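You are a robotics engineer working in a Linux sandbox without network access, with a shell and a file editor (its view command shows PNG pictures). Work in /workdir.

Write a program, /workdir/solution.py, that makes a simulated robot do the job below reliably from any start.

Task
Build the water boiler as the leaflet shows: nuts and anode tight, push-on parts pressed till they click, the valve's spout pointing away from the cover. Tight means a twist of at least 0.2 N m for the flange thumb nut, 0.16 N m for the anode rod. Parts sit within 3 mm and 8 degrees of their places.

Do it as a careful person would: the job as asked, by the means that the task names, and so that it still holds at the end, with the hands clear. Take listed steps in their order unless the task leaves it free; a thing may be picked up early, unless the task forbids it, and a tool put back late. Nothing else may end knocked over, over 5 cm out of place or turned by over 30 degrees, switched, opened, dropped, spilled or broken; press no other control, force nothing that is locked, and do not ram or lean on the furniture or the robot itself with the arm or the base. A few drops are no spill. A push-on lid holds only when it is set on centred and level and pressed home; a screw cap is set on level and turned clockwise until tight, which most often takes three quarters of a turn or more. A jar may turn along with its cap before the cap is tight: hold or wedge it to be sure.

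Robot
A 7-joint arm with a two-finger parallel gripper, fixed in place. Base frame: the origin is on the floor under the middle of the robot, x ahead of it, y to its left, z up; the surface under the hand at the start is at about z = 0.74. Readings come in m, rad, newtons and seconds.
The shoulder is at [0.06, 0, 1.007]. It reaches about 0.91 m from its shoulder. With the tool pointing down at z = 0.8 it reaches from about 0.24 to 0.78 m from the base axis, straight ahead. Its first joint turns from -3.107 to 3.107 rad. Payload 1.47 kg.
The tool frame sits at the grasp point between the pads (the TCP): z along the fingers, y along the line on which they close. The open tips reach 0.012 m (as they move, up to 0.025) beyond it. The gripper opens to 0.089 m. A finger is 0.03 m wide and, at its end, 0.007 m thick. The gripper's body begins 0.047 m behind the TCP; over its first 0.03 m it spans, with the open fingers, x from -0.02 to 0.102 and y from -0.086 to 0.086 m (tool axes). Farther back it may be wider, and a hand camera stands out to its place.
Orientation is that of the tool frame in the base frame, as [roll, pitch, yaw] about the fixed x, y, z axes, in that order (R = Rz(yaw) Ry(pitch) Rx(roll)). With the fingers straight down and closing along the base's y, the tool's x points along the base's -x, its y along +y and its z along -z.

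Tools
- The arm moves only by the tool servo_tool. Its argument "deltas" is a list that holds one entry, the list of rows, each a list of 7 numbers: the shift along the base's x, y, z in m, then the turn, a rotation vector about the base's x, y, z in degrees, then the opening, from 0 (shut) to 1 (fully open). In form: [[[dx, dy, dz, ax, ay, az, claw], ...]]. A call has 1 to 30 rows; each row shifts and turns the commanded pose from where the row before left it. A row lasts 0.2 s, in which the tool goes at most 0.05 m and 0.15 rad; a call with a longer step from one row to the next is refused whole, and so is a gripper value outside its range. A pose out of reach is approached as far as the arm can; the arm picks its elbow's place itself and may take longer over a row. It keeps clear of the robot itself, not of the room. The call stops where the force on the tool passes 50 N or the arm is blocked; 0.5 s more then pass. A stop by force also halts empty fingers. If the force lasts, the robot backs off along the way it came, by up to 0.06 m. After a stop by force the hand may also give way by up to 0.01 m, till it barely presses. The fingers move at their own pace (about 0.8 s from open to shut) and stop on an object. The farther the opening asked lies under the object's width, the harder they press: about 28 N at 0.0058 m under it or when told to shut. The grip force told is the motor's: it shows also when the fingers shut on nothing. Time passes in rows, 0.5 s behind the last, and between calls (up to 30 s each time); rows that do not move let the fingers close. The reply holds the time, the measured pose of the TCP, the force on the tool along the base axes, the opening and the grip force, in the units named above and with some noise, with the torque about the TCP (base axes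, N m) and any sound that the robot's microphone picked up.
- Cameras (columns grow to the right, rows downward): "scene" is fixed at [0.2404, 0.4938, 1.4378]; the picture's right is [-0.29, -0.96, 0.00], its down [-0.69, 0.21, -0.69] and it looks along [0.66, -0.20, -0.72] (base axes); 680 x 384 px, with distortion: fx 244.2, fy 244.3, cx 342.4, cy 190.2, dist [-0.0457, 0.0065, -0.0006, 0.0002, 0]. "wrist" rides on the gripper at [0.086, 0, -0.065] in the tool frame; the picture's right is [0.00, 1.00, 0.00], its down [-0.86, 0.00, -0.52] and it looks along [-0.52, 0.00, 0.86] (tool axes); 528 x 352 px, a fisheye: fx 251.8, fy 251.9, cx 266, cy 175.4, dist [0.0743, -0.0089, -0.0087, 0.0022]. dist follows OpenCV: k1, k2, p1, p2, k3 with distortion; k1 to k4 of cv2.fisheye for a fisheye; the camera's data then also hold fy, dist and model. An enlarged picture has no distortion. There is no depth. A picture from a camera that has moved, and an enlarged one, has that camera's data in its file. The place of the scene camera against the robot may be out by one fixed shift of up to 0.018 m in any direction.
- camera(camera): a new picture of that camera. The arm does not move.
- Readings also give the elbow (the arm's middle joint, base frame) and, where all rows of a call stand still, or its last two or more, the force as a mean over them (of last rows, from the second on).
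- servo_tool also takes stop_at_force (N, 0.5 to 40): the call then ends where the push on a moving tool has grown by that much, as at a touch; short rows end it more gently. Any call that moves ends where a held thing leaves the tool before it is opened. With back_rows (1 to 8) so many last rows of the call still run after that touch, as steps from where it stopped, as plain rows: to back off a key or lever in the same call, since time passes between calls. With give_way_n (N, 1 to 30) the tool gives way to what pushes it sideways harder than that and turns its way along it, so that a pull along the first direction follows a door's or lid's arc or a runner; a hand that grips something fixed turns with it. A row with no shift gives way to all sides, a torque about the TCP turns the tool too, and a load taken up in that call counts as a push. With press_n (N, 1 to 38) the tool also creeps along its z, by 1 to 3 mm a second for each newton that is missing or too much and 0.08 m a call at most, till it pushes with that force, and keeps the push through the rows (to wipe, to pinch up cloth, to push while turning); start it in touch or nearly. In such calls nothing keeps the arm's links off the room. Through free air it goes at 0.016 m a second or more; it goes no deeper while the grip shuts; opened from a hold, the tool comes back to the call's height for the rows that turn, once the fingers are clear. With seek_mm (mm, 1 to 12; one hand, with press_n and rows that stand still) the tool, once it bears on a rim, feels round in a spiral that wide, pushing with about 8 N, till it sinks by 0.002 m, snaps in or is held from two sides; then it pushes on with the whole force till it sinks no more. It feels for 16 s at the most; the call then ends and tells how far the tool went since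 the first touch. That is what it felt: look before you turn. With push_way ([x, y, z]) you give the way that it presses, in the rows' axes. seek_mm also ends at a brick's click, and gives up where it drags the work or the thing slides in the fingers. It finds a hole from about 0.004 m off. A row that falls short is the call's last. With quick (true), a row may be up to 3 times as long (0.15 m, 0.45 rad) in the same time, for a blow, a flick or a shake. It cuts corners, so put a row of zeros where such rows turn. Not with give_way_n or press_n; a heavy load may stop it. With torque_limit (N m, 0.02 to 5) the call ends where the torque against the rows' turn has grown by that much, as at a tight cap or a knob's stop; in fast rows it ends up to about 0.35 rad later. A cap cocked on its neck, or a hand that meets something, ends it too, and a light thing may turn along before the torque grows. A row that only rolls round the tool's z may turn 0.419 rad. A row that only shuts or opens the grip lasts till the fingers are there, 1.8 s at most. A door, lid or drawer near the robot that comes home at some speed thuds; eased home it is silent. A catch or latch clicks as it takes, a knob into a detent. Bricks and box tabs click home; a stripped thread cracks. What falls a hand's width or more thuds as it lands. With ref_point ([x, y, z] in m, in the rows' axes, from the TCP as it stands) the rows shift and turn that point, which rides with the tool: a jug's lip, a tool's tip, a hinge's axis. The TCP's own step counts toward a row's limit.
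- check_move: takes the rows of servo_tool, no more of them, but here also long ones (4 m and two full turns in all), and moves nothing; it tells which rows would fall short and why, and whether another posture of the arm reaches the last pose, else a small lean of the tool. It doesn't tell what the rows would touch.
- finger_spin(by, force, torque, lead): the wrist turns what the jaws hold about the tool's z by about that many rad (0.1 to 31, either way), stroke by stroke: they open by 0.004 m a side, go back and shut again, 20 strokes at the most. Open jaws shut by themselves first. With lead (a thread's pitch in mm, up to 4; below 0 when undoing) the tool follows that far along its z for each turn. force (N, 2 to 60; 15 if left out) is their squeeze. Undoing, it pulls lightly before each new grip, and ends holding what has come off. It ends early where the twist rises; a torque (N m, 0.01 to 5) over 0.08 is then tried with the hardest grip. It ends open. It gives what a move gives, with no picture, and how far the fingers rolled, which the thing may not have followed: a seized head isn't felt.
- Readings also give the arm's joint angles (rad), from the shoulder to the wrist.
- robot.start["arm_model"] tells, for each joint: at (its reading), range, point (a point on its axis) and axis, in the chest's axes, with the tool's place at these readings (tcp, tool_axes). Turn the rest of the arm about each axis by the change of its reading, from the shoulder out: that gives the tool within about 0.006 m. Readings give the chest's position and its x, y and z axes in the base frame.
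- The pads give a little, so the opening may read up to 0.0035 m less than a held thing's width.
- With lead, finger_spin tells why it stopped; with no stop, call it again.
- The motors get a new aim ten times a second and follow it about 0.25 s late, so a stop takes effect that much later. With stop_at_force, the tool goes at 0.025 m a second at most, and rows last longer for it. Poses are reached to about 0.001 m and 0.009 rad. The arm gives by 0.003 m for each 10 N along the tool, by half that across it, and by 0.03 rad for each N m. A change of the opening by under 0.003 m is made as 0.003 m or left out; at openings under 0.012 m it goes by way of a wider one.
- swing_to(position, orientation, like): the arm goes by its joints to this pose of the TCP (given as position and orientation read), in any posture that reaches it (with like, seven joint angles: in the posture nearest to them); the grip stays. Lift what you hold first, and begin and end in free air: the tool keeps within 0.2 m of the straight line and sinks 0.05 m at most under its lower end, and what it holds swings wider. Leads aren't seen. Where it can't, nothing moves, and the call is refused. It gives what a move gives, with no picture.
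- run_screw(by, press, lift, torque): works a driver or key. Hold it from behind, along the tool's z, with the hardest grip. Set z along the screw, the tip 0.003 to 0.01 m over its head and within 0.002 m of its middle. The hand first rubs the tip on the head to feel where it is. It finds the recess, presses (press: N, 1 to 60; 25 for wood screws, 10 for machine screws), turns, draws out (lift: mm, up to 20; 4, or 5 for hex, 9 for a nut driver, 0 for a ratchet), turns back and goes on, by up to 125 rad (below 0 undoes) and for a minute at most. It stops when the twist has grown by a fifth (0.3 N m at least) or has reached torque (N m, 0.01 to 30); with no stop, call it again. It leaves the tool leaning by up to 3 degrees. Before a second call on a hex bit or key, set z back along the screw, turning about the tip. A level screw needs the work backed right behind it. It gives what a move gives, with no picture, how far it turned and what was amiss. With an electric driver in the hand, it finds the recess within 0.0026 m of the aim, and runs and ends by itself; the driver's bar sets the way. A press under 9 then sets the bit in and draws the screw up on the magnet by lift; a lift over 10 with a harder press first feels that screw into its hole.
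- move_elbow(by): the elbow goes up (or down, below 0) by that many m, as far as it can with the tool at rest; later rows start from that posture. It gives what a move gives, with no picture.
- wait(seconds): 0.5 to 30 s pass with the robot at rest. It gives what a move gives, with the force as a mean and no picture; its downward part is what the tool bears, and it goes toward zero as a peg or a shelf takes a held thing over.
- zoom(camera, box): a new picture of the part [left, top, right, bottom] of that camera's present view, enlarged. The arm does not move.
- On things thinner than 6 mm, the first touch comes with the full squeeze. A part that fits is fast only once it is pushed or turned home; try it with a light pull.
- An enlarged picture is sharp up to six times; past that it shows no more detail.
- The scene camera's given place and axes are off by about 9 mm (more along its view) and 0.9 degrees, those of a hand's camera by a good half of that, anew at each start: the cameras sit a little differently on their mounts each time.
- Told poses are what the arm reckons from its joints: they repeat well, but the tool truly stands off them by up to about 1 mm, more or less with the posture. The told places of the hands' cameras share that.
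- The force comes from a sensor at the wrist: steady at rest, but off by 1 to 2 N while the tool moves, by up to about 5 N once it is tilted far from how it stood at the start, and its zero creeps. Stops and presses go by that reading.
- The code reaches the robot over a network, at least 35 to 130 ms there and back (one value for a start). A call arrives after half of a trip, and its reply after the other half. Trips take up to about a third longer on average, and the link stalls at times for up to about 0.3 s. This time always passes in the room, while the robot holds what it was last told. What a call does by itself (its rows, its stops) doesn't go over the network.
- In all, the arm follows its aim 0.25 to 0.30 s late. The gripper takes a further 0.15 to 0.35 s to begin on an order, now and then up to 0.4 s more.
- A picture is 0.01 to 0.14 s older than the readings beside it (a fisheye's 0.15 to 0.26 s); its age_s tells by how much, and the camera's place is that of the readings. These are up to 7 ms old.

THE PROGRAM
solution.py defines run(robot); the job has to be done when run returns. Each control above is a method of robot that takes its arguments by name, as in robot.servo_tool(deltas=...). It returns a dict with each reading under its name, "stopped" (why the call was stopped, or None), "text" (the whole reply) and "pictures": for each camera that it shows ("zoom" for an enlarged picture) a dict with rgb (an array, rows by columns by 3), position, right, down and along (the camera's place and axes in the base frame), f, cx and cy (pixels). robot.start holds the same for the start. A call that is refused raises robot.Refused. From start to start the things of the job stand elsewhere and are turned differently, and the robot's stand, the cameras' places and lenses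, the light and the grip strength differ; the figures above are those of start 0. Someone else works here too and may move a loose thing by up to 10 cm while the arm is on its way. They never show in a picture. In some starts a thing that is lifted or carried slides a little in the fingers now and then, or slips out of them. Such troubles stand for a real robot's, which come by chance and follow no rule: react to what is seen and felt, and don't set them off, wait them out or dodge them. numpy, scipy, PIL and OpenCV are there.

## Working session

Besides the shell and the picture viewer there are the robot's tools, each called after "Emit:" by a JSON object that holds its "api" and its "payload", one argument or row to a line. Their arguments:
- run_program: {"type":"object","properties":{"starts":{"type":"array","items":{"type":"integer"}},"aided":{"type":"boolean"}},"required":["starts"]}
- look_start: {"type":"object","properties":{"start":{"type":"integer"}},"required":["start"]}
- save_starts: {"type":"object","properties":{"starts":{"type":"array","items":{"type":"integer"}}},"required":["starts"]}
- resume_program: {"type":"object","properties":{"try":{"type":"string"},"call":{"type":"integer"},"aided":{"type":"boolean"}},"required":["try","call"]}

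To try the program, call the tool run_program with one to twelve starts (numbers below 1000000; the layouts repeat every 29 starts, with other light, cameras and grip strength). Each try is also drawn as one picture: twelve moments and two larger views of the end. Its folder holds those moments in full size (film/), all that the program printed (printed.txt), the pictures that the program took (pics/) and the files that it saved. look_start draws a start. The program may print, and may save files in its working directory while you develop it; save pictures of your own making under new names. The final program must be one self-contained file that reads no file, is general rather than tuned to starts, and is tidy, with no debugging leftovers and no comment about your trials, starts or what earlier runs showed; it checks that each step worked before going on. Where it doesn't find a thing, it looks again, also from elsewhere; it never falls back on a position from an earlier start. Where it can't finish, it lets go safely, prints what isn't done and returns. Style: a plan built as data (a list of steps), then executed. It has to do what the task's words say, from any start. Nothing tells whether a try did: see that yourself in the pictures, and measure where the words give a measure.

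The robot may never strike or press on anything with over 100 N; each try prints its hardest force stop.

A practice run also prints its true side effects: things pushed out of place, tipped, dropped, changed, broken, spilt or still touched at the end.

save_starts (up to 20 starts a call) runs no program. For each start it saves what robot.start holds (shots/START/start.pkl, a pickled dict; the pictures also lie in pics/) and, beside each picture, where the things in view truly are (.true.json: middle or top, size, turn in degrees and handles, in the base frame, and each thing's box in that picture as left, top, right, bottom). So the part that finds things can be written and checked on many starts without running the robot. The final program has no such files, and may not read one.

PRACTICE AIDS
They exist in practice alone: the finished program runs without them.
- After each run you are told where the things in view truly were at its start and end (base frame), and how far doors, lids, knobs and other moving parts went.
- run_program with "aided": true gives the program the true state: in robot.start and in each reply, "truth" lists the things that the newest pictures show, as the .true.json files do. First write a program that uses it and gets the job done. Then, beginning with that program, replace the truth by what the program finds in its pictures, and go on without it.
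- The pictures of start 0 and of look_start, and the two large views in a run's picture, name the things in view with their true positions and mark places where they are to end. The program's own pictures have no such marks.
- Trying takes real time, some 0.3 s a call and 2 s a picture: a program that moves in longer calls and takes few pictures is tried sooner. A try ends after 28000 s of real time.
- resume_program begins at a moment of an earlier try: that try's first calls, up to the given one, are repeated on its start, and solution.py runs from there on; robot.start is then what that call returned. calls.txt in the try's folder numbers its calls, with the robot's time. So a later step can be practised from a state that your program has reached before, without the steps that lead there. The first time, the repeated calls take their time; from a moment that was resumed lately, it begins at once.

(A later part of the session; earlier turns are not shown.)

```bash
cd /workdir
rm -f v/a.png; python3 - <<'EOF'
exec(open('/workdir/dev.py').read())
F=pickle.load(open('data/found.pkl','rb')); ims=[]
for s in(0,10,27,28,22,21):
    D,P,T=tiles(s); V=TopView(P); c,reg=table_outline(V)
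    for k,po in F[s]:
        if k in('tank','cover','element'): V.explain(SHAPES[k],po)
    tr=[t for t in D['truth'].values() if t['name']=='anode rod']
    G=V.guesses('anode',RESTS['anode'][0],.74,reg,4); print(s,tr and (tr[0]['centre'],tr[0]['tilt']),[(round(float(a),2),apply(p,SHAPES['anode'].middle)[:2].round(3).tolist()) for a,p in G])
    if tr:
        c=np.array(tr[0]['centre']); p=min(P,key=lambda p:norm(p.project(c)-264)); u=p.project(c)
        row=[cv2.resize(cv2.getRectSubPix(p.rgb[...,::-1].copy(),(130,130),tuple(u)),(195,195))]+[cv2.cvtColor(cv2.resize(cv2.getRectSubPix(p.likeness[k],(65,65),tuple(u/2)),(195,195)),8) for k in('zinc','brass')]
        ims+=row
mont(ims,'v/a.png',6)
EOF
```

```text
0 ([0.269, -0.249, 0.749], 80) [(0.4, [0.789, -0.676]), (0.39, [0.597, -0.672]), (0.38, [0.992, 0.651]), (0.38, [0.97, -0.457])]
10 ([0.303, -0.38, 0.751], 85) [(0.38, [0.99, -0.429]), (0.38, [0.986, -0.391]), (0.38, [0.994, -0.465]), (0.37, [0.724, -0.769])]
27 ([0.611, -0.235, 0.752], 85) [(0.46, [0.915, -0.633]), (0.41, [0.896, 0.639]), (0.41, [0.896, 0.621]), (0.41, [0.874, -0.649])]
28 ([0.627, 0.316, 0.751], 85) [(0.44, [0.889, -0.331]), (0.43, [0.899, -0.321]), (0.43, [0.826, 0.605]), (0.42, [1.041, 0.401])]
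22 [] [(0.47, [0.3, -0.627]), (0.42, [0.268, -0.597]), (0.39, [0.322, -0.647]), (0.38, [0.954, -0.255])]
21 [] [(0.43, [0.331, 1.12]), (0.41, [1.138, 0.369]), (0.4, [0.336, 1.105]), (0.39, [1.203, 0.133])]
```

```bash
cd /workdir && ls -la . src ex data runs | head -120
```

```text
.:
total 164
drwxr-xr-x 11 agent agent  4096 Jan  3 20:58 .
drwxr-xr-x 22 root  root   4096 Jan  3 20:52 ..
drwxr-xr-x  2 agent agent  4096 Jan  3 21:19 __pycache__
-rw-r--r--  1 agent agent 45267 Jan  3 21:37 _all.py
drwxr-xr-x  2 agent agent  4096 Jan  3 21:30 data
-rw-r--r--  1 agent agent  5798 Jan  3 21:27 dev.py
drwxr-xr-x  2 agent agent  4096 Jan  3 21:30 ex
-rwxr-xr-x  1 agent agent   212 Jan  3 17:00 m.sh
-rwxr-xr-x  1 agent agent   107 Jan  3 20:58 mk.sh
-rw-r--r--  1 agent agent   742 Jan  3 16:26 mont.py
-rw-r--r--  1 agent agent   278 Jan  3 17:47 mount0.pkl
drwxr-xr-x  2 agent agent  4096 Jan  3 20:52 pics
drwxr-xr-x 29 agent agent  4096 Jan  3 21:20 runs
drwxr-xr-x 31 agent agent  4096 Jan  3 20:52 shots
-rw-r--r--  1 agent agent 33583 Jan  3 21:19 solution.py
drwxr-xr-x  2 agent agent  4096 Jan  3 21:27 src
drwxr-xr-x  3 agent agent  4096 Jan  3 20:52 start0
-rw-r--r--  1 agent agent   813 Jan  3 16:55 stats.py
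drwxr-xr-x  2 agent agent  4096 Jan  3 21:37 v

data:
total 137228
drwxr-xr-x  2 agent agent    4096 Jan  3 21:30 .
drwxr-xr-x 11 agent agent    4096 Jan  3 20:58 ..
-rw-r--r--  1 agent agent 8762929 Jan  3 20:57 0.pkl
-rw-r--r--  1 agent agent 9369745 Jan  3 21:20 1.pkl
-rw-r--r--  1 agent agent 8886662 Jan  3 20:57 10.pkl
-rw-r--r--  1 agent agent 8264819 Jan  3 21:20 13.pkl
-rw-r--r--  1 agent agent 9156107 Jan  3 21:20 18.pkl
-rw-r--r--  1 agent agent 9076516 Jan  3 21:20 19.pkl
-rw-r--r--  1 agent agent 8358597 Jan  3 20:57 21.pkl
-rw-r--r--  1 agent agent 7605848 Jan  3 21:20 22.pkl
-rw-r--r--  1 agent agent 9189802 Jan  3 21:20 23.pkl
-rw-r--r--  1 agent agent 9146405 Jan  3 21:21 24.pkl
-rw-r--r--  1 agent agent 7017581 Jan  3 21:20 25.pkl
-rw-r--r--  1 agent agent 8721140 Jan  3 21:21 27.pkl
-rw-r--r--  1 agent agent 9444760 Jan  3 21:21 28.pkl
-rw-r--r--  1 agent agent 8592065 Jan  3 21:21 4.pkl
-rw-r--r--  1 agent agent 8311731 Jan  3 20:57 7.pkl
-rw-r--r--  1 agent agent 9189208 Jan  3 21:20 8.pkl
-rw-r--r--  1 agent agent    5850 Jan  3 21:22 cal.pkl
-rw-r--r--  1 agent agent 1316601 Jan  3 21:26 col.pkl
-rw-r--r--  1 agent agent   59905 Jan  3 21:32 found.pkl

ex:
total 108
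drwxr-xr-x  2 agent agent 4096 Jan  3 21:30 .
drwxr-xr-x 11 agent agent 4096 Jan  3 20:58 ..
-rw-r--r--  1 agent agent 4322 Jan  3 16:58 base.py
-rw-r--r--  1 agent agent  994 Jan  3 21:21 cal.py
-rw-r--r--  1 agent agent 1224 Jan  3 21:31 col.py
-rw-r--r--  1 agent agent  594 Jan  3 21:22 colplot.py
-rw-r--r--  1 agent agent 1662 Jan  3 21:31 det.py
-rw-r--r--  1 agent agent 1421 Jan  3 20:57 devrun.py
-rw-r--r--  1 agent agent 1368 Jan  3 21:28 dims3.py
-rw-r--r--  1 agent agent  699 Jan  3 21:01 dims_el.py
-rw-r--r--  1 agent agent 3403 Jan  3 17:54 dims_parts.py
-rw-r--r--  1 agent agent 2007 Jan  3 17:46 dims_tank.py
-rw-r--r--  1 agent agent 1017 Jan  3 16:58 e1.py
-rw-r--r--  1 agent agent 1451 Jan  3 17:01 e2.py
-rw-r--r--  1 agent agent  798 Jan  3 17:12 e3.py
-rw-r--r--  1 agent agent 1078 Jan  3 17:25 hand.py
-rw-r--r--  1 agent agent 1401 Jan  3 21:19 s1.py
-rw-r--r--  1 agent agent  691 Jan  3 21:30 show.py
-rw-r--r--  1 agent agent  839 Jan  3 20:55 tables.py
-rw-r--r--  1 agent agent 4833 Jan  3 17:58 x1.py
-rw-r--r--  1 agent agent  467 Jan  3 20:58 x2.py
-rw-r--r--  1 agent agent 1586 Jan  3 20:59 x3.py
-rw-r--r--  1 agent agent  775 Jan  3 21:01 x4.py
-rw-r--r--  1 agent agent 1209 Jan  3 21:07 x5.py
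-rw-r--r--  1 agent agent 3300 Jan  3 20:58 xlib.py

runs:
total 116
drwxr-xr-x 29 agent agent 4096 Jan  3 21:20 .
drwxr-xr-x 11 agent agent 4096 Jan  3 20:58 ..
drwxr-xr-x  3 agent agent 4096 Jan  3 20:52 002_start1
drwxr-xr-x  2 agent agent 4096 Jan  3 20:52 004_start0
drwxr-xr-x  2 agent agent 4096 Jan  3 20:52 005_start0
drwxr-xr-x  2 agent agent 4096 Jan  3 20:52 006_start0
drwxr-xr-x  2 agent agent 4096 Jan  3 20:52 007_start0
drwxr-xr-x  2 agent agent 4096 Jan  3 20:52 008_start0
drwxr-xr-x  2 agent agent 4096 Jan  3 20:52 009_start0
drwxr-xr-x  4 agent agent 4096 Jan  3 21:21 010_start0
drwxr-xr-x  4 agent agent 4096 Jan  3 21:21 010_start10
drwxr-xr-x  4 agent agent 4096 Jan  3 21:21 010_start21
drwxr-xr-x  4 agent agent 4096 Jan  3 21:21 010_start7
drwxr-xr-x  4 agent agent 4096 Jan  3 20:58 011_start0
drwxr-xr-x  4 agent agent 4096 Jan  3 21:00 012_start0
drwxr-xr-x  4 agent agent 4096 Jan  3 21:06 013_start0
drwxr-xr-x  4 agent agent 4096 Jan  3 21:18 014_start0
drwxr-xr-x  4 agent agent 4096 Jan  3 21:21 015_start1
drwxr-xr-x  4 agent agent 4096 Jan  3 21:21 015_start13
drwxr-xr-x  4 agent agent 4096 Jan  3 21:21 015_start18
drwxr-xr-x  4 agent agent 4096 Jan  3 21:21 015_start19
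drwxr-xr-x  4 agent agent 4096 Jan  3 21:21 015_start22
drwxr-xr-x  4 agent agent 4096 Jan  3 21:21 015_start23
drwxr-xr-x  4 agent agent 4096 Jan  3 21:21 015_start24
drwxr-xr-x  4 agent agent 4096 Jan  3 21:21 015_start25
drwxr-xr-x  4 agent agent 4096 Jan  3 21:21 015_start27
drwxr-xr-x  4 agent agent 4096 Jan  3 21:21 015_start28
drwxr-xr-x  4 agent agent 4096 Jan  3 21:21 015_start4
drwxr-xr-x  4 agent agent 4096 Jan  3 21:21 015_start8

src:
total 68
drwxr-xr-x  2 agent agent  4096 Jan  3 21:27 .
drwxr-xr-x 11 agent agent  4096 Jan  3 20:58 ..
-rw-r--r--  1 agent agent  2361 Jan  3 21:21 00_head.py
-rw-r--r--  1 agent agent  9043 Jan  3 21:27 10_solids.py
-rw-r--r--  1 agent agent  5569 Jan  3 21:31 20_parts.py
-rw-r--r--  1 agent agent  1334 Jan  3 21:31 25_colours.py
-rw-r--r--  1 agent agent 11412 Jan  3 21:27 30_fit.py
-rw-r--r--  1 agent agent  6980 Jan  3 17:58 40_arm.py
-rw-r--r--  1 agent agent  8568 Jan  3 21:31 60_find.py
```

```bash
cd /workdir && cat src/00_head.py src/10_solids.py src/20_parts.py
```

```text
"""Builds the water boiler of the leaflet with a 7-joint arm, a gripper and its wrist camera.

Things are found by their colours, measured by fitting their shapes to the edges in the
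pictures, and measured again in the fingers before they are put in their places.
Poses are 4 x 4 matrices in metres; the sizes of shapes are written in millimetres.
"""
import functools
import itertools
from dataclasses import dataclass, field

import cv2
import numpy as np
from scipy import ndimage
from scipy.optimize import least_squares
from scipy.spatial.transform import Rotation

MM = 0.001
DEG = np.pi / 180
UP = np.array([0.0, 0.0, 1.0])
TABLE_Z = 0.74


class Trouble(Exception):
    """A step did not go as planned."""


# ---------------------------------------------------------------- poses

def unit(v):
    v = np.asarray(v, float)
    return v / (np.linalg.norm(v, axis=-1, keepdims=True) + 1e-12)


def norm(v):
    return np.linalg.norm(v, axis=-1)


def wrap(angle):
    return (angle + np.pi) % (2 * np.pi) - np.pi


def heading(v):
    return np.arctan2(v[1], v[0])


def level(angle):
    """The level unit vector with this heading."""
    return np.array([np.cos(angle), np.sin(angle), 0.0])


def pose_of(position=(0, 0, 0), rotation=None):
    pose = np.eye(4)
    pose[:3, 3] = position
    if rotation is not None:
        pose[:3, :3] = rotation
    return pose


def shift(x=0.0, y=0.0, z=0.0):
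    return pose_of((x, y, z))


def turn(x=0.0, y=0.0, z=0.0):
    return pose_of(rotation=cv2.Rodrigues(np.array([x, y, z], float))[0])


def turn_about(point, rotation_vector):
    return shift(*point) @ turn(*rotation_vector) @ shift(*-np.asarray(point))


def inverse(pose):
    return pose_of(-pose[:3, :3].T @ pose[:3, 3], pose[:3, :3].T)


def apply(pose, points):
    return np.asarray(points) @ pose[:3, :3].T + pose[:3, 3]


def turn_between(start, end):
    """The rotation vector, in the base frame, that turns one pose into the other."""
    return Rotation.from_matrix(end[:3, :3] @ start[:3, :3].T).as_rotvec()


def angle_between(a, b):
    return np.arccos(np.clip(unit(a) @ unit(b), -1, 1))


def swing_onto(a, b):
    """The smallest rotation vector that takes direction a to direction b."""
    return unit(np.cross(a, b)) * angle_between(a, b)


def standing_at(x, y, z=TABLE_Z, yaw=0.0):
    return shift(x, y, z) @ turn(z=yaw)


# ---------------------------------------------------------------- solids

class Lathe:
    """A turned solid: an outline of (radius, height) corners, anticlockwise, swept round z."""

    def __init__(self, colour, outline, place=None):
        self.colour = colour
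        self.place = np.eye(4) if place is None else place
        self.back = np.linalg.inv(self.place)
        self.corners = np.array(outline, float) * MM
        self.steps = np.roll(self.corners, -1, axis=0) - self.corners
        self.normals = unit(self.steps[:, ::-1] * [1, -1])
        self.radius = self.corners[:, 0].max()
        self.low, self.high = self.corners[:, 1].min(), self.corners[:, 1].max()

    def hit(self, eye, rays):
        """How far along each ray the solid is first met; inf where it is missed."""
        o, d = apply(self.back, eye), rays @ self.back[:3, :3].T
        first = np.full(len(d), np.inf)
        flat_dd, flat_od, flat_oo = d[:, 0] ** 2 + d[:, 1] ** 2, d[:, :2] @ o[:2], o[:2] @ o[:2]
        near = flat_od ** 2 >= flat_dd * (flat_oo - self.radius ** 2)
        flat_dd, flat_od, rise = flat_dd[near], flat_od[near], d[near, 2]
        best = first[near]
        with np.errstate(all="ignore"):
            for (r, z), (dr, dz) in zip(self.corners, self.steps):
                if abs(dz) < 1e-9:
                    t = (z - o[2]) / rise
                    along = (np.sqrt(flat_oo + 2 * t * flat_od + t * t * flat_dd) - r) / dr
                elif r > 0 or r + dr > 0:
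                    r0, r1 = r + dr / dz * (o[2] - z), dr / dz * rise
                    a, b = flat_dd - r1 * r1, flat_od - r0 * r1
                    root = np.sqrt(b * b - a * (flat_oo - r0 * r0))
                    t = (-b - np.sign(dz) * root) / a
                    along = (o[2] + t * rise - z) / dz
                else:
                    continue
                best = np.where((t > 0) & (along >= 0) & (along <= 1) & (t < best), t, best)
        first[near] = best
        return first

    def edges(self, eye, gap):
        """Points on the rims and outlines seen from eye, with their tangents and outward normals."""
        o = apply(self.back, eye)
        found = []
        outward = unit(self.normals + np.roll(self.normals, 1, axis=0))
        for (r, z), (dr, dz), (nr, nz), (out_r, out_z) in zip(self.corners, self.steps, self.normals, outward):
            if r > 0:
                a = np.linspace(0, 2 * np.pi, max(10, int(2 * np.pi * r / gap)), endpoint=False)
                c, s, one = np.cos(a), np.sin(a), np.ones_like(a)
                found.append(np.c_[r * c, r * s, z * one, -s, c, 0 * one, out_r * c, out_r * s, out_z * one])
            if nr > 0.9 and abs(dz) > 2 * gap:
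                cosine = (nr * r + nz * (z - o[2])) / (nr * np.hypot(o[0], o[1]) + 1e-12)
                if abs(cosine) < 0.95:
                    t = np.linspace(0, 1, int(abs(dz) / gap) + 2)[1:-1, None]
                    for side in (-1, 1):
                        out = level(heading(o) + side * np.arccos(cosine))
                        rest = np.r_[unit(dr * out + dz * UP), nr * out + nz * UP]
                        found.append(np.c_[(r + t * dr) * out + (z + t * dz) * UP, np.tile(rest, (len(t), 1))])
        return placed_edges(self.place, np.vstack(found))

    def distance(self, points):
        """Distance of points from the solid's enclosing cylinder, below zero inside."""
        p = apply(self.back, points)
        return outside(np.hypot(p[..., 0], p[..., 1]) - self.radius, np.maximum(self.low - p[..., 2], p[..., 2] - self.high))

    def skin(self, gap):
        rings = []
        for (r, z), (dr, dz) in zip(self.corners, self.steps):
            for t in np.arange(0, 1, gap / np.hypot(dr, dz)):
                a = np.linspace(0, 2 * np.pi, 4 * (int(np.pi * (r + t * dr) / 2 / gap) + 1), endpoint=False)
                rings.append(np.c_[(r + t * dr) * np.cos(a), (r + t * dr) * np.sin(a), np.full(len(a), z + t * dz)])
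        return apply(self.place, np.vstack(rings))


class Block:
    """A box between two corners whose upright edges may be rounded."""

    def __init__(self, colour, low, high, rounding=0.0, place=None):
        self.colour = colour
        low, high = np.array(low, float) * MM, np.array(high, float) * MM
        self.place = (np.eye(4) if place is None else place) @ shift(*(low + high) / 2)
        self.back = inverse(self.place)
        self.half, self.rounding = np.abs(high - low) / 2, rounding * MM
        arc = np.linspace(0, np.pi / 2, 5) if rounding else [0.0]
        self.corners = np.array([np.sign(level((k + 0.5) * np.pi / 2))[:2] * (self.half[:2] - self.rounding)
                                 + self.rounding * level(a + k * np.pi / 2)[:2] for k in range(4) for a in arc])
        self.steps = np.roll(self.corners, -1, axis=0) - self.corners
        self.normals = np.c_[unit(self.steps[:, ::-1] * [1, -1]), np.zeros(len(self.steps))]
        self.faces = np.vstack([self.normals, UP, -UP])
        self.offsets = np.r_[(self.normals[:, :2] * self.corners).sum(1), self.half[2], self.half[2]]

    def hit(self, eye, rays):
        o, d = apply(self.back, eye), rays @ self.back[:3, :3].T
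        rate = d @ self.faces.T + 1e-15
        t = (self.offsets - self.faces @ o) / rate
        enter, leave = np.where(rate < 0, t, -np.inf).max(1), np.where(rate > 0, t, np.inf).min(1)
        return np.where((enter < leave) & (enter > 0), enter, np.inf)

    def edges(self, eye, gap):
        found = []

        def line(start, step, out):
            t = np.linspace(0, 1, max(1, int(norm(step) / gap)) + 2)[1:-1, None]
            found.append(np.c_[start + t * step, np.tile(np.r_[unit(step), unit(out)], (len(t), 1))])

        for k, (corner, step) in enumerate(zip(self.corners, self.steps)):
            for side in (-1, 1):
                line(np.r_[corner, side * self.half[2]], np.r_[step, 0], self.normals[k] + side * UP)
            if not self.rounding:
                line(np.r_[corner, -self.half[2]], 2 * self.half[2] * UP, self.normals[k] + self.normals[k - 1])
        return placed_edges(self.place, np.vstack(found))

    def distance(self, points):
        p = np.abs(apply(self.back, points)) - self.half
        return outside(outside(p[..., 0] + self.rounding, p[..., 1] + self.rounding) - self.rounding, p[..., 2])

    def skin(self, gap):
        axes = [np.linspace(-h, h, int(np.ceil(2 * h / gap)) + 1) for h in self.half]
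        grid = np.stack(np.meshgrid(*axes), -1).reshape(-1, 3)
        return apply(self.place, grid[(np.abs(grid) > self.half - 1e-9).any(1)])


def outside(a, b):
    """Signed distance from the corner region where both a and b are below zero."""
    return np.hypot(np.maximum(a, 0), np.maximum(b, 0)) + np.minimum(np.maximum(a, b), 0)


def placed_edges(pose, edges):
    return np.c_[apply(pose, edges[:, :3]), edges[:, 3:6] @ pose[:3, :3].T, edges[:, 6:] @ pose[:3, :3].T]


def rod(colour, radius, low, high, place=None, bevel=(0, 0)):
    """A cylinder, bevelled at its foot and top by the two sizes of bevel."""
    foot = [(radius - bevel[0], low), (radius, low + bevel[0])] if bevel[0] else [(radius, low)]
    top = [(radius, high - bevel[1]), (radius - bevel[1], high)] if bevel[1] else [(radius, high)]
    return Lathe(colour, [(0, low), *foot, *top, (0, high)], place)


def tube(colour, bore, radius, low, high, place=None):
    return Lathe(colour, [(bore, low), (radius, low), (radius, high), (bore, high)], place)


def hole(radius, height, place=None, colour="hole"):
    """The mouth of a hole in a top face."""
    return Lathe(colour, [(0, height - 0.1), (radius, height + 0.05), (0, height + 0.05)], place)


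def at(x, y, z=0.0):
    return shift(x * MM, y * MM, z * MM)


class Shape:
    """Solids that make up one rigid thing."""

    def __init__(self, *solids):
        self.solids = solids
        self.skins = [s.skin(max(3 * MM, 0.1 * np.ptp(s.skin(0.05), axis=0).max())) for s in solids]
        self.skin = np.vstack(self.skins)
        self.middle = (self.skin.min(0) + self.skin.max(0)) / 2
        self.reach = norm(self.skin - self.middle).max()

    def cast(self, pose, eye, rays):
        """For rays from eye: how far the first solid is, and its index (-1 where none is met)."""
        eye, rays = apply(inverse(pose), eye), rays @ pose[:3, :3]
        far, which = np.full(len(rays), np.inf), np.full(len(rays), -1)
        near = norm(np.cross(rays, self.middle - eye)) < self.reach * 1.02
        if near.any():
            hits = np.array([s.hit(eye, rays[near]) for s in self.solids])
            far[near] = hits.min(0)
            which[near] = np.where(np.isfinite(hits.min(0)), hits.argmin(0), -1)
        return far, which

    def edges(self, pose, eye, gap):
        eye = apply(inverse(pose), eye)
        return placed_edges(pose, np.vstack([s.edges(eye, gap) for s in self.solids]))

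    def distance(self, pose, points):
        points = apply(inverse(pose), points)
        return np.min([s.distance(points) for s in self.solids], axis=0)


# ---------------------------------------------------------------- the hand

def tip_depth(width):
    """How far the finger tips reach beyond the TCP; they swing on an arc as they close."""
    return np.sqrt(0.055 ** 2 - (width / 2 - 0.009) ** 2) - 0.0299


def hand_solids(width):
    """The fingers, knuckles, body and camera in the tool frame, at an opening."""
    half, tip = width / MM / 2, tip_depth(width) / MM
    solids = []
    for s in (-1, 1):
        solids += [Block("finger", (-16.2, s * (half - 0.2), tip - 43), (16.2, s * (half + 7.2), tip + 0.2)),
                   Block("finger", (-10, s * half, tip - 43), (10, s * (half + 14), tip - 9)),
                   Block("link", (-15, s * (half + 1), tip - 75), (15, s * (half + 21), tip - 39)),
                   Block("link", (-10, s * (half + 10), -85), (10, s * (half + 35), tip - 50)),
                   Block("link", (-9, s * 50, -90), (9, s * (half * 0.65 + 58), tip - 62))]
    return solids + [Block("body", (-20, -52, -100), (32, 52, -47)), Block("body", (-38, -52, -190), (38, 52, -100)),
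                     Block("body", (-58, -19, -122), (-30, 19, -82)), Block("camera", (38, -8, -130), (80, 8, -90)),
                     Block("camera", (72, -17, -102), (112, 17, -62))]


@functools.lru_cache(maxsize=None)
def hand_at(half_millimetres):
    solids = hand_solids(half_millimetres * MM / 2)
    skins = [s.skin((5 if s.colour == "finger" else 11) * MM) for s in solids]
    berth = [np.full(len(k), {"finger": 0.0, "link": 2.0}.get(s.colour, 6.0) * MM) for s, k in zip(solids, skins)]
    return Shape(*[s for s in solids if s.colour != "camera"]), np.vstack(skins), np.concatenate(berth)


def hand_shape(width):
    return hand_at(round(2 * width / MM))[0]


def hand_points(width):
    """Points on the hand's surface, and the extra room that each of them is given."""
    return hand_at(round(2 * width / MM))[1:]


# ---------------------------------------------------------------- the things on the table

FLANGE, ANODE_BOSS, LAMP_HOLDER, HOT_PIPE, COLD_PIPE = (-70, 0), (52, 20), (52, -60), (122, 50), (122, -50)
BOLT_SQUARE = [(-42, -42), (42, 42), (-42, 42), (42, -42)]
STUDS = [(FLANGE[0] + x, FLANGE[1] + y) for x, y in BOLT_SQUARE]

SHAPES = {
    "tank": Shape(
        Block("white", (-160, -90, 0), (160, 90, 100), 24.7), hole(20.7, 100, at(*FLANGE)),
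        tube("steel", 30.9, 33.8, 100.15, 105, at(*FLANGE)),
        tube("steel", 8.4, 13.9, 100.15, 107, at(*ANODE_BOSS)), hole(8.3, 106.8, at(*ANODE_BOSS)),
        tube("black", 7, 9.9, 100.15, 110, at(*LAMP_HOLDER)), hole(6.9, 109.8, at(*LAMP_HOLDER), "black"),
        *[rod("copper", 9.9, 100.15, 134, at(*pipe), (0, 1.6)) for pipe in (HOT_PIPE, COLD_PIPE)],
        *[rod("steel", 6.8, 100.15, 112.3, at(*stud)) for stud in STUDS],
        *[rod("steel", 3.95, 112.45, 144, at(*stud), (0, 1)) for stud in STUDS]),
    "gasket": Shape(tube("black", 21.5, 28.9, 0, 12)),
    "element": Shape(
        Block("steel", (-56, -56, 69.3), (56, 56, 72.3)), rod("copper", 17, 0, 69.1), rod("brass", 16.9, 72.45, 94.3),
        hole(3.7, 94.3), *[hole(4.8, 72.3, at(*bolt)) for bolt in BOLT_SQUARE]),
    "bush": Shape(tube("brown", 4.6, 8.95, 0, 12)),
    "nut": Shape(tube("brass", 4.2, 13.3, 0, 14), hole(4.1, 13.8)),
    "anode": Shape(rod("zinc", 7.5, 0, 76, None, (1.5, 0)), rod("brass", 14.6, 76.15, 89)),
    "thermostat": Shape(rod("copper", 3, 0, 85, None, (1, 0)), rod("grey", 18.5, 85.15, 105, None, (0, 1)),
                        rod("steel", 3.7, 105.15, 137, None, (0, 0.8))),
    "anode cap": Shape(rod("green", 19, 0, 26, None, (0, 1.8))),
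    "cover": Shape(Block("grey", (-62.8, -62.8, 0), (62.8, 62.8, 64.5)), rod("grey", 24, 64.65, 78), hole(5.6, 78)),
    "lamp": Shape(rod("black", 5.5, 0, 10, None, (1, 0)), rod("orange", 8.8, 10.15, 25, None, (0, 3))),
    "knob": Shape(rod("black", 17, 0, 18, None, (0, 2))),
    "blue collar": Shape(tube("blue", 10.7, 18, 0, 11)),
    "red collar": Shape(tube("red", 10.7, 18, 0, 11)),
    "pipe cap": Shape(rod("white", 15.1, 0, 26, None, (0, 3))),
    "valve": Shape(rod("brass", 15, 0, 42, None, (0, 1.5)), rod("black", 10.9, 42.15, 56, None, (0, 2)),
                   rod("brass", 4.4, 14, 30, at(0, 0, 31.5) @ turn(y=90 * DEG))),
    "rack": Shape(Block("wood", (-89, -27.5, 0), (89, 27.5, 90)),
                  hole(3.5, 90, at(-59.4, 0)), hole(8, 90, at(5.4, 0)), hole(6, 90, at(62.4, 0))),
    "stand": Shape(Block("wood", (-50, -50, 0), (50, 50, 75)), hole(20, 75)),
    "leaflet": Shape(Block("white", (0, -211, 0), (1.5, 211, 300), place=turn(y=25 * DEG))),
}

# How a thing can lie: the angle of its axis from upright and its roll about that axis, in degrees.
UPRIGHT, UPSIDE_DOWN, ON_SIDE = (0, 0), (180, 0), (90, 0)
RESTS = {
    "element": [UPRIGHT, (60.5, 0), (150.6, 0), UPSIDE_DOWN],
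    "anode": [(84.6, 0), UPSIDE_DOWN],
    "thermostat": [ON_SIDE, (79.7, 0)],
    "valve": [(90, 70), (90, -70), UPRIGHT, UPSIDE_DOWN],
    **dict.fromkeys(["anode cap", "cover", "lamp", "knob", "pipe cap"], [UPRIGHT, ON_SIDE, UPSIDE_DOWN]),
    **dict.fromkeys(["gasket", "bush", "nut", "blue collar", "red collar"], [UPRIGHT, ON_SIDE]),
    **dict.fromkeys(["tank", "rack", "stand", "leaflet"], [UPRIGHT]),
}


def resting(kind, rest):
    """The pose of a thing that lies in this way on the plane z = 0, with its middle over the origin."""
    pose = turn(y=rest[0] * DEG) @ turn(z=rest[1] * DEG)
    middle = apply(pose, SHAPES[kind].middle * UP)
    return shift(-middle[0], -middle[1], -apply(pose, SHAPES[kind].skin)[:, 2].min()) @ pose
```

```bash
cd /workdir && cat src/25_colours.py src/30_fit.py
```

```text
# ---------------------------------------------------------------- colours

# Mean brightness, yellowness and redness (see Picture.tones), then the lower triangle of their spread.
COLOURS = {
    "black": (3.7, -0.24, -0.11, 0.33, -0.02, 0.06, -0.02, 0.02, 0.03),
    "blue": (4.26, -0.85, -0.55, 0.3, 0.01, 0.09, -0.03, 0.1, 0.05),
    "brass": (4.89, 0.19, 0.02, 0.34, -0.09, 0.07, -0.06, 0.03, 0.03),
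    "brown": (3.77, 0.02, 0.33, 0.4, -0.0, 0.07, -0.04, 0.03, 0.06),
    "copper": (4.34, 0.21, 0.41, 0.26, -0.06, 0.09, -0.06, 0.07, 0.04),
    "floor": (4.72, -0.15, -0.07, 0.19, -0.0, 0.02, -0.0, 0.0, 0.02),
    "green": (4.44, 0.16, -0.61, 0.42, -0.06, 0.05, -0.09, -0.03, 0.09),
    "grey": (4.77, -0.29, -0.16, 0.29, -0.02, 0.03, -0.02, 0.02, 0.02),
    "hole": (3.11, -0.26, -0.13, 0.44, -0.01, 0.1, -0.01, 0.07, 0.06),
    "orange": (4.72, 0.5, 0.37, 0.27, -0.11, 0.19, -0.08, 0.07, 0.03),
    "red": (3.92, -0.16, 0.92, 0.31, -0.03, 0.05, -0.09, -0.04, 0.11),
    "steel": (5.21, -0.27, -0.15, 0.24, -0.01, 0.03, -0.02, 0.01, 0.02),
    "table": (4.82, -0.01, -0.0, 0.26, -0.01, 0.03, -0.02, 0.01, 0.02),
    "white": (5.21, -0.22, -0.13, 0.23, -0.02, 0.03, -0.02, 0.02, 0.02),
    "zinc": (4.7, -0.2, -0.12, 0.4, -0.02, 0.04, -0.02, 0.02, 0.02),
    "wood": (4.78, 0.07, 0.08, 0.3, -0.03, 0.04, -0.03, 0.02, 0.02),
}


# ---------------------------------------------------------------- pictures and shape fitting

class Picture:
    """An enlarged (pinhole) picture of the wrist camera, with the hand as it stood."""

    def __init__(self, data, told_mount, mount, width, tint=(0, 0, 0)):
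        self.rgb = np.asarray(data["rgb"], np.uint8)
        self.f, self.centre = data["f"], np.array([data["cx"], data["cy"]])
        self.tool = camera_pose(data) @ inverse(told_mount)
        self.width, self.tint = width, np.float32(tint)
        self.smooth = np.log(cv2.GaussianBlur(np.float32(self.rgb), (0, 0), 0.7) + 25)
        self.remount(mount)

    def remount(self, mount):
        self.camera = self.tool @ mount
        self.eye = self.camera[:3, 3]

    def project(self, points):
        p = (np.asarray(points) - self.eye) @ self.camera[:3, :3]
        return p[..., :2] / np.maximum(p[..., 2:], 1e-3) * self.f + self.centre

    def rays(self, pixels):
        flat = (np.asarray(pixels, float) - self.centre) / self.f
        return unit(np.concatenate([flat, np.ones_like(flat[..., :1])], -1) @ self.camera[:3, :3].T)

    def on_plane(self, pixels, z):
        rays = self.rays(pixels)
        return self.eye + rays * ((z - self.eye[2]) / np.minimum(rays[..., 2:], -1e-3))

    def holds(self, pixels, margin=2):
        size = np.array(self.rgb.shape[1::-1])
        return ((pixels > margin) & (pixels < size - 1 - margin)).all(-1)

    @property
    def tones(self):
        """Each pixel's brightness, yellowness and redness; the last two count from the table's tint."""
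        red, green, blue = cv2.split(np.log(cv2.GaussianBlur(np.float32(self.rgb), (0, 0), 0.8) + 12))
        return np.dstack([green, green - blue, red - green]) - self.tint

    def likeness(self):
        """For each colour, a half-size picture of how like it the pixels are, from 0 to 255."""
        tones, odds = self.tones[::2, ::2].copy(), {}
        for colour, numbers in COLOURS.items():
            spread = np.zeros((3, 3))
            spread[np.tril_indices(3)] = numbers[3:]
            off = cv2.transform(tones, np.linalg.inv(spread) @ np.c_[np.eye(3), -np.array(numbers[:3])])
            odds[colour] = (1 + np.einsum("ijk,ijk->ij", off, off) / 6) ** -2.25 / np.float32(np.linalg.det(spread) ** 0.5)
        best = functools.reduce(np.maximum, odds.values())
        return {colour: np.uint8(255 * odd / best) for colour, odd in odds.items()}

    def pixel_size(self, point):
        return max((point - self.eye) @ self.camera[:3, 2], 0.03) / self.f

    def sees(self, points, others=()):
        """Which points lie in the picture and are hidden neither by the hand nor by the others."""
        far, rays = norm(points - self.eye), unit(points - self.eye)
        seen = self.holds(self.project(points))
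        for shape, pose in [(hand_shape(self.width), self.tool), *others]:
            seen[seen] = shape.cast(pose, self.eye, rays[seen])[0] > far[seen]
        return seen


def colour_match(pictures, shape, pose, others=()):
    """How well the pictures show the shape's colours where it is in view, from 0 to 1."""
    values = {}
    for picture in pictures:
        pixels = picture.project(apply(pose, shape.skin))
        pixels = np.random.default_rng(0).uniform(pixels.min(0), pixels.max(0), (900, 2))
        rays = picture.rays(pixels)
        far, which = shape.cast(pose, picture.eye, rays)
        seen = which >= 0
        seen[seen] = picture.sees(picture.eye + rays[seen] * far[seen, None], others)
        for k, (column, row) in zip(which[seen], np.rint(pixels[seen] / 2).astype(int)):
            colour = shape.solids[k].colour
            values.setdefault(colour, []).append(picture.likeness[colour][row, column] / 255)
    groups = [group for colour, group in values.items() if colour != "hole"]
    return np.average([np.mean(g) for g in groups], weights=[len(g) ** 0.5 for g in groups]) if groups else 0.0


def camera_pose(data):
    axes = np.column_stack([data["right"], data["down"], data["along"]])
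    return pose_of(data["position"], Rotation.from_matrix(axes).as_matrix())


def sample(image, pixels):
    pixels = np.asarray(pixels, np.float32)
    return cv2.remap(image, pixels[..., 0], pixels[..., 1], cv2.INTER_LINEAR, borderMode=cv2.BORDER_REPLICATE)


class Outline:
    """The visible edges of a posed shape in one picture, and the contrast found across them."""

    STEP = 0.5

    def __init__(self, picture, shape, pose, span, others=(), count=500):
        middle = apply(pose, shape.middle)
        size = picture.pixel_size(middle)
        edges = shape.edges(pose, picture.eye, max(3 * size, shape.reach / 60))
        self.index = np.flatnonzero(picture.sees(edges[:, :3] + 0.12 * MM * edges[:, 6:], [(shape, pose), *others]))
        self.index = self.index[::len(self.index) // count + 1]
        edges = edges[self.index]
        self.points, self.pixels = edges[:, :3], picture.project(edges[:, :3])
        along = unit(picture.project(edges[:, :3] + 0.1 * MM * edges[:, 3:6]) - self.pixels)
        self.across = along[:, ::-1] * [1, -1]
        self.offsets = np.arange(-span, span + self.STEP / 2, self.STEP)
        self.contrast = np.zeros((len(edges), len(self.offsets)))
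        self.border = np.zeros(len(edges), bool)
        local = (self.points - picture.eye) @ picture.camera[:3, :3]
        slope = np.c_[self.across, -(self.across * local[:, :2]).sum(1) / local[:, 2]] * picture.f / local[:, 2:]
        self.slope = slope @ picture.camera[:3, :3].T
        if not len(edges):
            return
        steps = np.r_[self.offsets[0] - self.STEP, self.offsets, self.offsets[-1] + self.STEP]
        line = self.pixels[:, None] + steps[:, None] * self.across[:, None]
        profile = sum(sample(picture.smooth, line + k * along[:, None]) for k in (-1.3, 0, 1.3)) / 3
        self.contrast = norm(profile[:, 2:] - profile[:, :-2]) * picture.holds(line[:, 1:-1], 1)
        colours = np.array([s.colour for s in shape.solids] + [""])
        sides = [colours[shape.cast(pose, picture.eye, picture.rays(self.pixels + k * self.across))[1]] for k in (-1.5, 1.5)]
        self.border = sides[0] != sides[1]
        self.weight = np.where(self.border, 1.0, 0.3)

    def motion(self, frame):
        """Pixels that each edge moves across itself per shift along and turn about the frame's axes."""
        return np.c_[self.slope @ frame[:3, :3], np.cross(self.points - frame[:3, 3], self.slope) @ frame[:3, :3]]

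    def strength(self):
        return self.contrast ** 2 / (self.contrast ** 2 + 0.06 ** 2)

    def nearest(self, spread):
        """Offset and strength of the best edge near each point."""
        c = self.contrast
        peak = (c[:, 1:-1] >= c[:, :-2]) & (c[:, 1:-1] > c[:, 2:])
        worth = peak * np.sqrt(c[:, 1:-1]) * np.exp(-0.5 * (self.offsets[1:-1] / spread) ** 2)
        rows, best = np.arange(len(c)), worth.argmax(1) + 1
        before, top, after = c[rows, best - 1], c[rows, best], c[rows, best + 1]
        fine = np.clip(0.5 * (after - before) / np.maximum(2 * top - before - after, 1e-6), -0.5, 0.5)
        return self.offsets[best] + fine * self.STEP, self.strength()[rows, best] * (worth.max(1) > 0)


def moved(pose, frame, step):
    """The pose after a shift along and a turn about the axes of frame."""
    return frame @ shift(*step[:3]) @ turn(*step[3:]) @ inverse(frame) @ pose


def fit_shape(pictures, shape, pose, play, axes=None, others=(), pivot=None):
    """Moves a pose till the shape's edges lie on the edges in the pictures.

    play holds how far the pose may be out: three shifts in mm and three turns in degrees, along and
    about axes. Returns the pose and the share of the shape's borders that the pictures bear out.
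    """
    play = np.array(play, float) * np.repeat([MM, DEG], 3)
    pivot = shape.middle if pivot is None else pivot
    chance = np.random.default_rng(0)
    total = np.zeros(6)

    def outlines(span):
        frame = pose_of(apply(pose, pivot), None if axes is None else axes[:3, :3])
        found = [Outline(p, shape, pose, span, others) for p in pictures]
        return frame, [o for o in found if len(o.points) > 3]

    frame, found = outlines(1)
    if not found:
        return pose, 0.0
    blur = max(np.sqrt(np.mean((o.motion(frame) * play) ** 2, 0).sum()) for o in found)
    share = 1.0
    while blur * share > 1.0:
        frame, found = outlines(min(np.ceil(2.2 * blur * share), 60))
        steps = chance.uniform(-1.6, 1.6, (700, 6)) * play * share
        steps[0] = 0
        worth = -0.004 * (((total + steps) / (play + 1e-9)) ** 2).sum(1) * sum(o.weight.sum() for o in found)
        for o in found:
            wide = max(1.0, 0.22 * blur * share) / o.STEP
            strength = ndimage.maximum_filter1d(np.sqrt(o.strength() * np.minimum(o.contrast / 0.2, 1)), int(wide) | 1, 1)
            strength = ndimage.gaussian_filter1d(strength, wide / 2, 1, mode="constant")
            columns = np.clip((steps @ o.motion(frame).T - o.offsets[0]) / o.STEP + 0.5, 0, len(o.offsets) - 1).astype(int)
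            worth += strength[np.arange(len(o.points)), columns] @ o.weight
        step = steps[worth.argmax()]
        pose, total, share = moved(pose, frame, step), total + step, share * 0.5
    for spread in (2.5, 1.8, 1.3, 1.0):
        frame, found = outlines(5)
        normal, pull = np.eye(6), -total / (play + 1e-12)
        for o in found:
            offset, strength = o.nearest(spread)
            weight = o.weight * strength / (1 + (offset / spread) ** 2) ** 2
            motion = o.motion(frame) * play
            normal += motion.T @ (motion * weight[:, None])
            pull += motion.T @ (offset * weight)
        step = np.linalg.solve(normal, pull) * play
        pose, total = moved(pose, frame, step), total + step
    borne = [((np.abs(o.nearest(1.0)[0]) < 1.5) * o.nearest(1.0)[1])[o.border] for o in outlines(4)[1]]
    borne = np.concatenate([np.zeros(3), *borne])
    return pose, float(borne.mean())


def fit_mount(pictures, shape, pose, told_mount):
    """The camera's true place on the hand, and the shape's pose, from pictures taken all round it."""
    play = np.r_[[8 * MM] * 3, [DEG] * 3, 20 * MM, 20 * MM, 3 * MM, 0.05 * DEG, 0.05 * DEG, 5 * DEG]
    first, guess = pose, np.zeros(12)

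    def unpack(values):
        step = values * play
        return moved(told_mount, told_mount, step[:6]), moved(first, first, step[6:])

    def misses(values, sightings):
        mount, pose = unpack(values)
        for picture in pictures:
            picture.remount(mount)
        return np.concatenate([values, *[trust * (picture.project(apply(pose, points)) - pixels).ravel()
                                         for picture, points, pixels, trust in sightings]])

    for slack in (1.4, 0.35, 0.07):
        sightings = []
        for picture in pictures:
            seen, trust = fit_shape([picture], shape, pose, slack * np.array([8, 8, 6, 0.7, 0.7, 1.5]))
            outline = Outline(picture, shape, seen, 1, count=40)
            sightings.append((picture, apply(inverse(seen), outline.points), outline.pixels, trust ** 2))
        guess = least_squares(misses, guess, loss="soft_l1", args=(sightings,)).x
        misses(guess, sightings)
        mount, pose = unpack(guess)
    return mount, pose, np.median([sighting[3] for sighting in sightings]) ** 0.5
```

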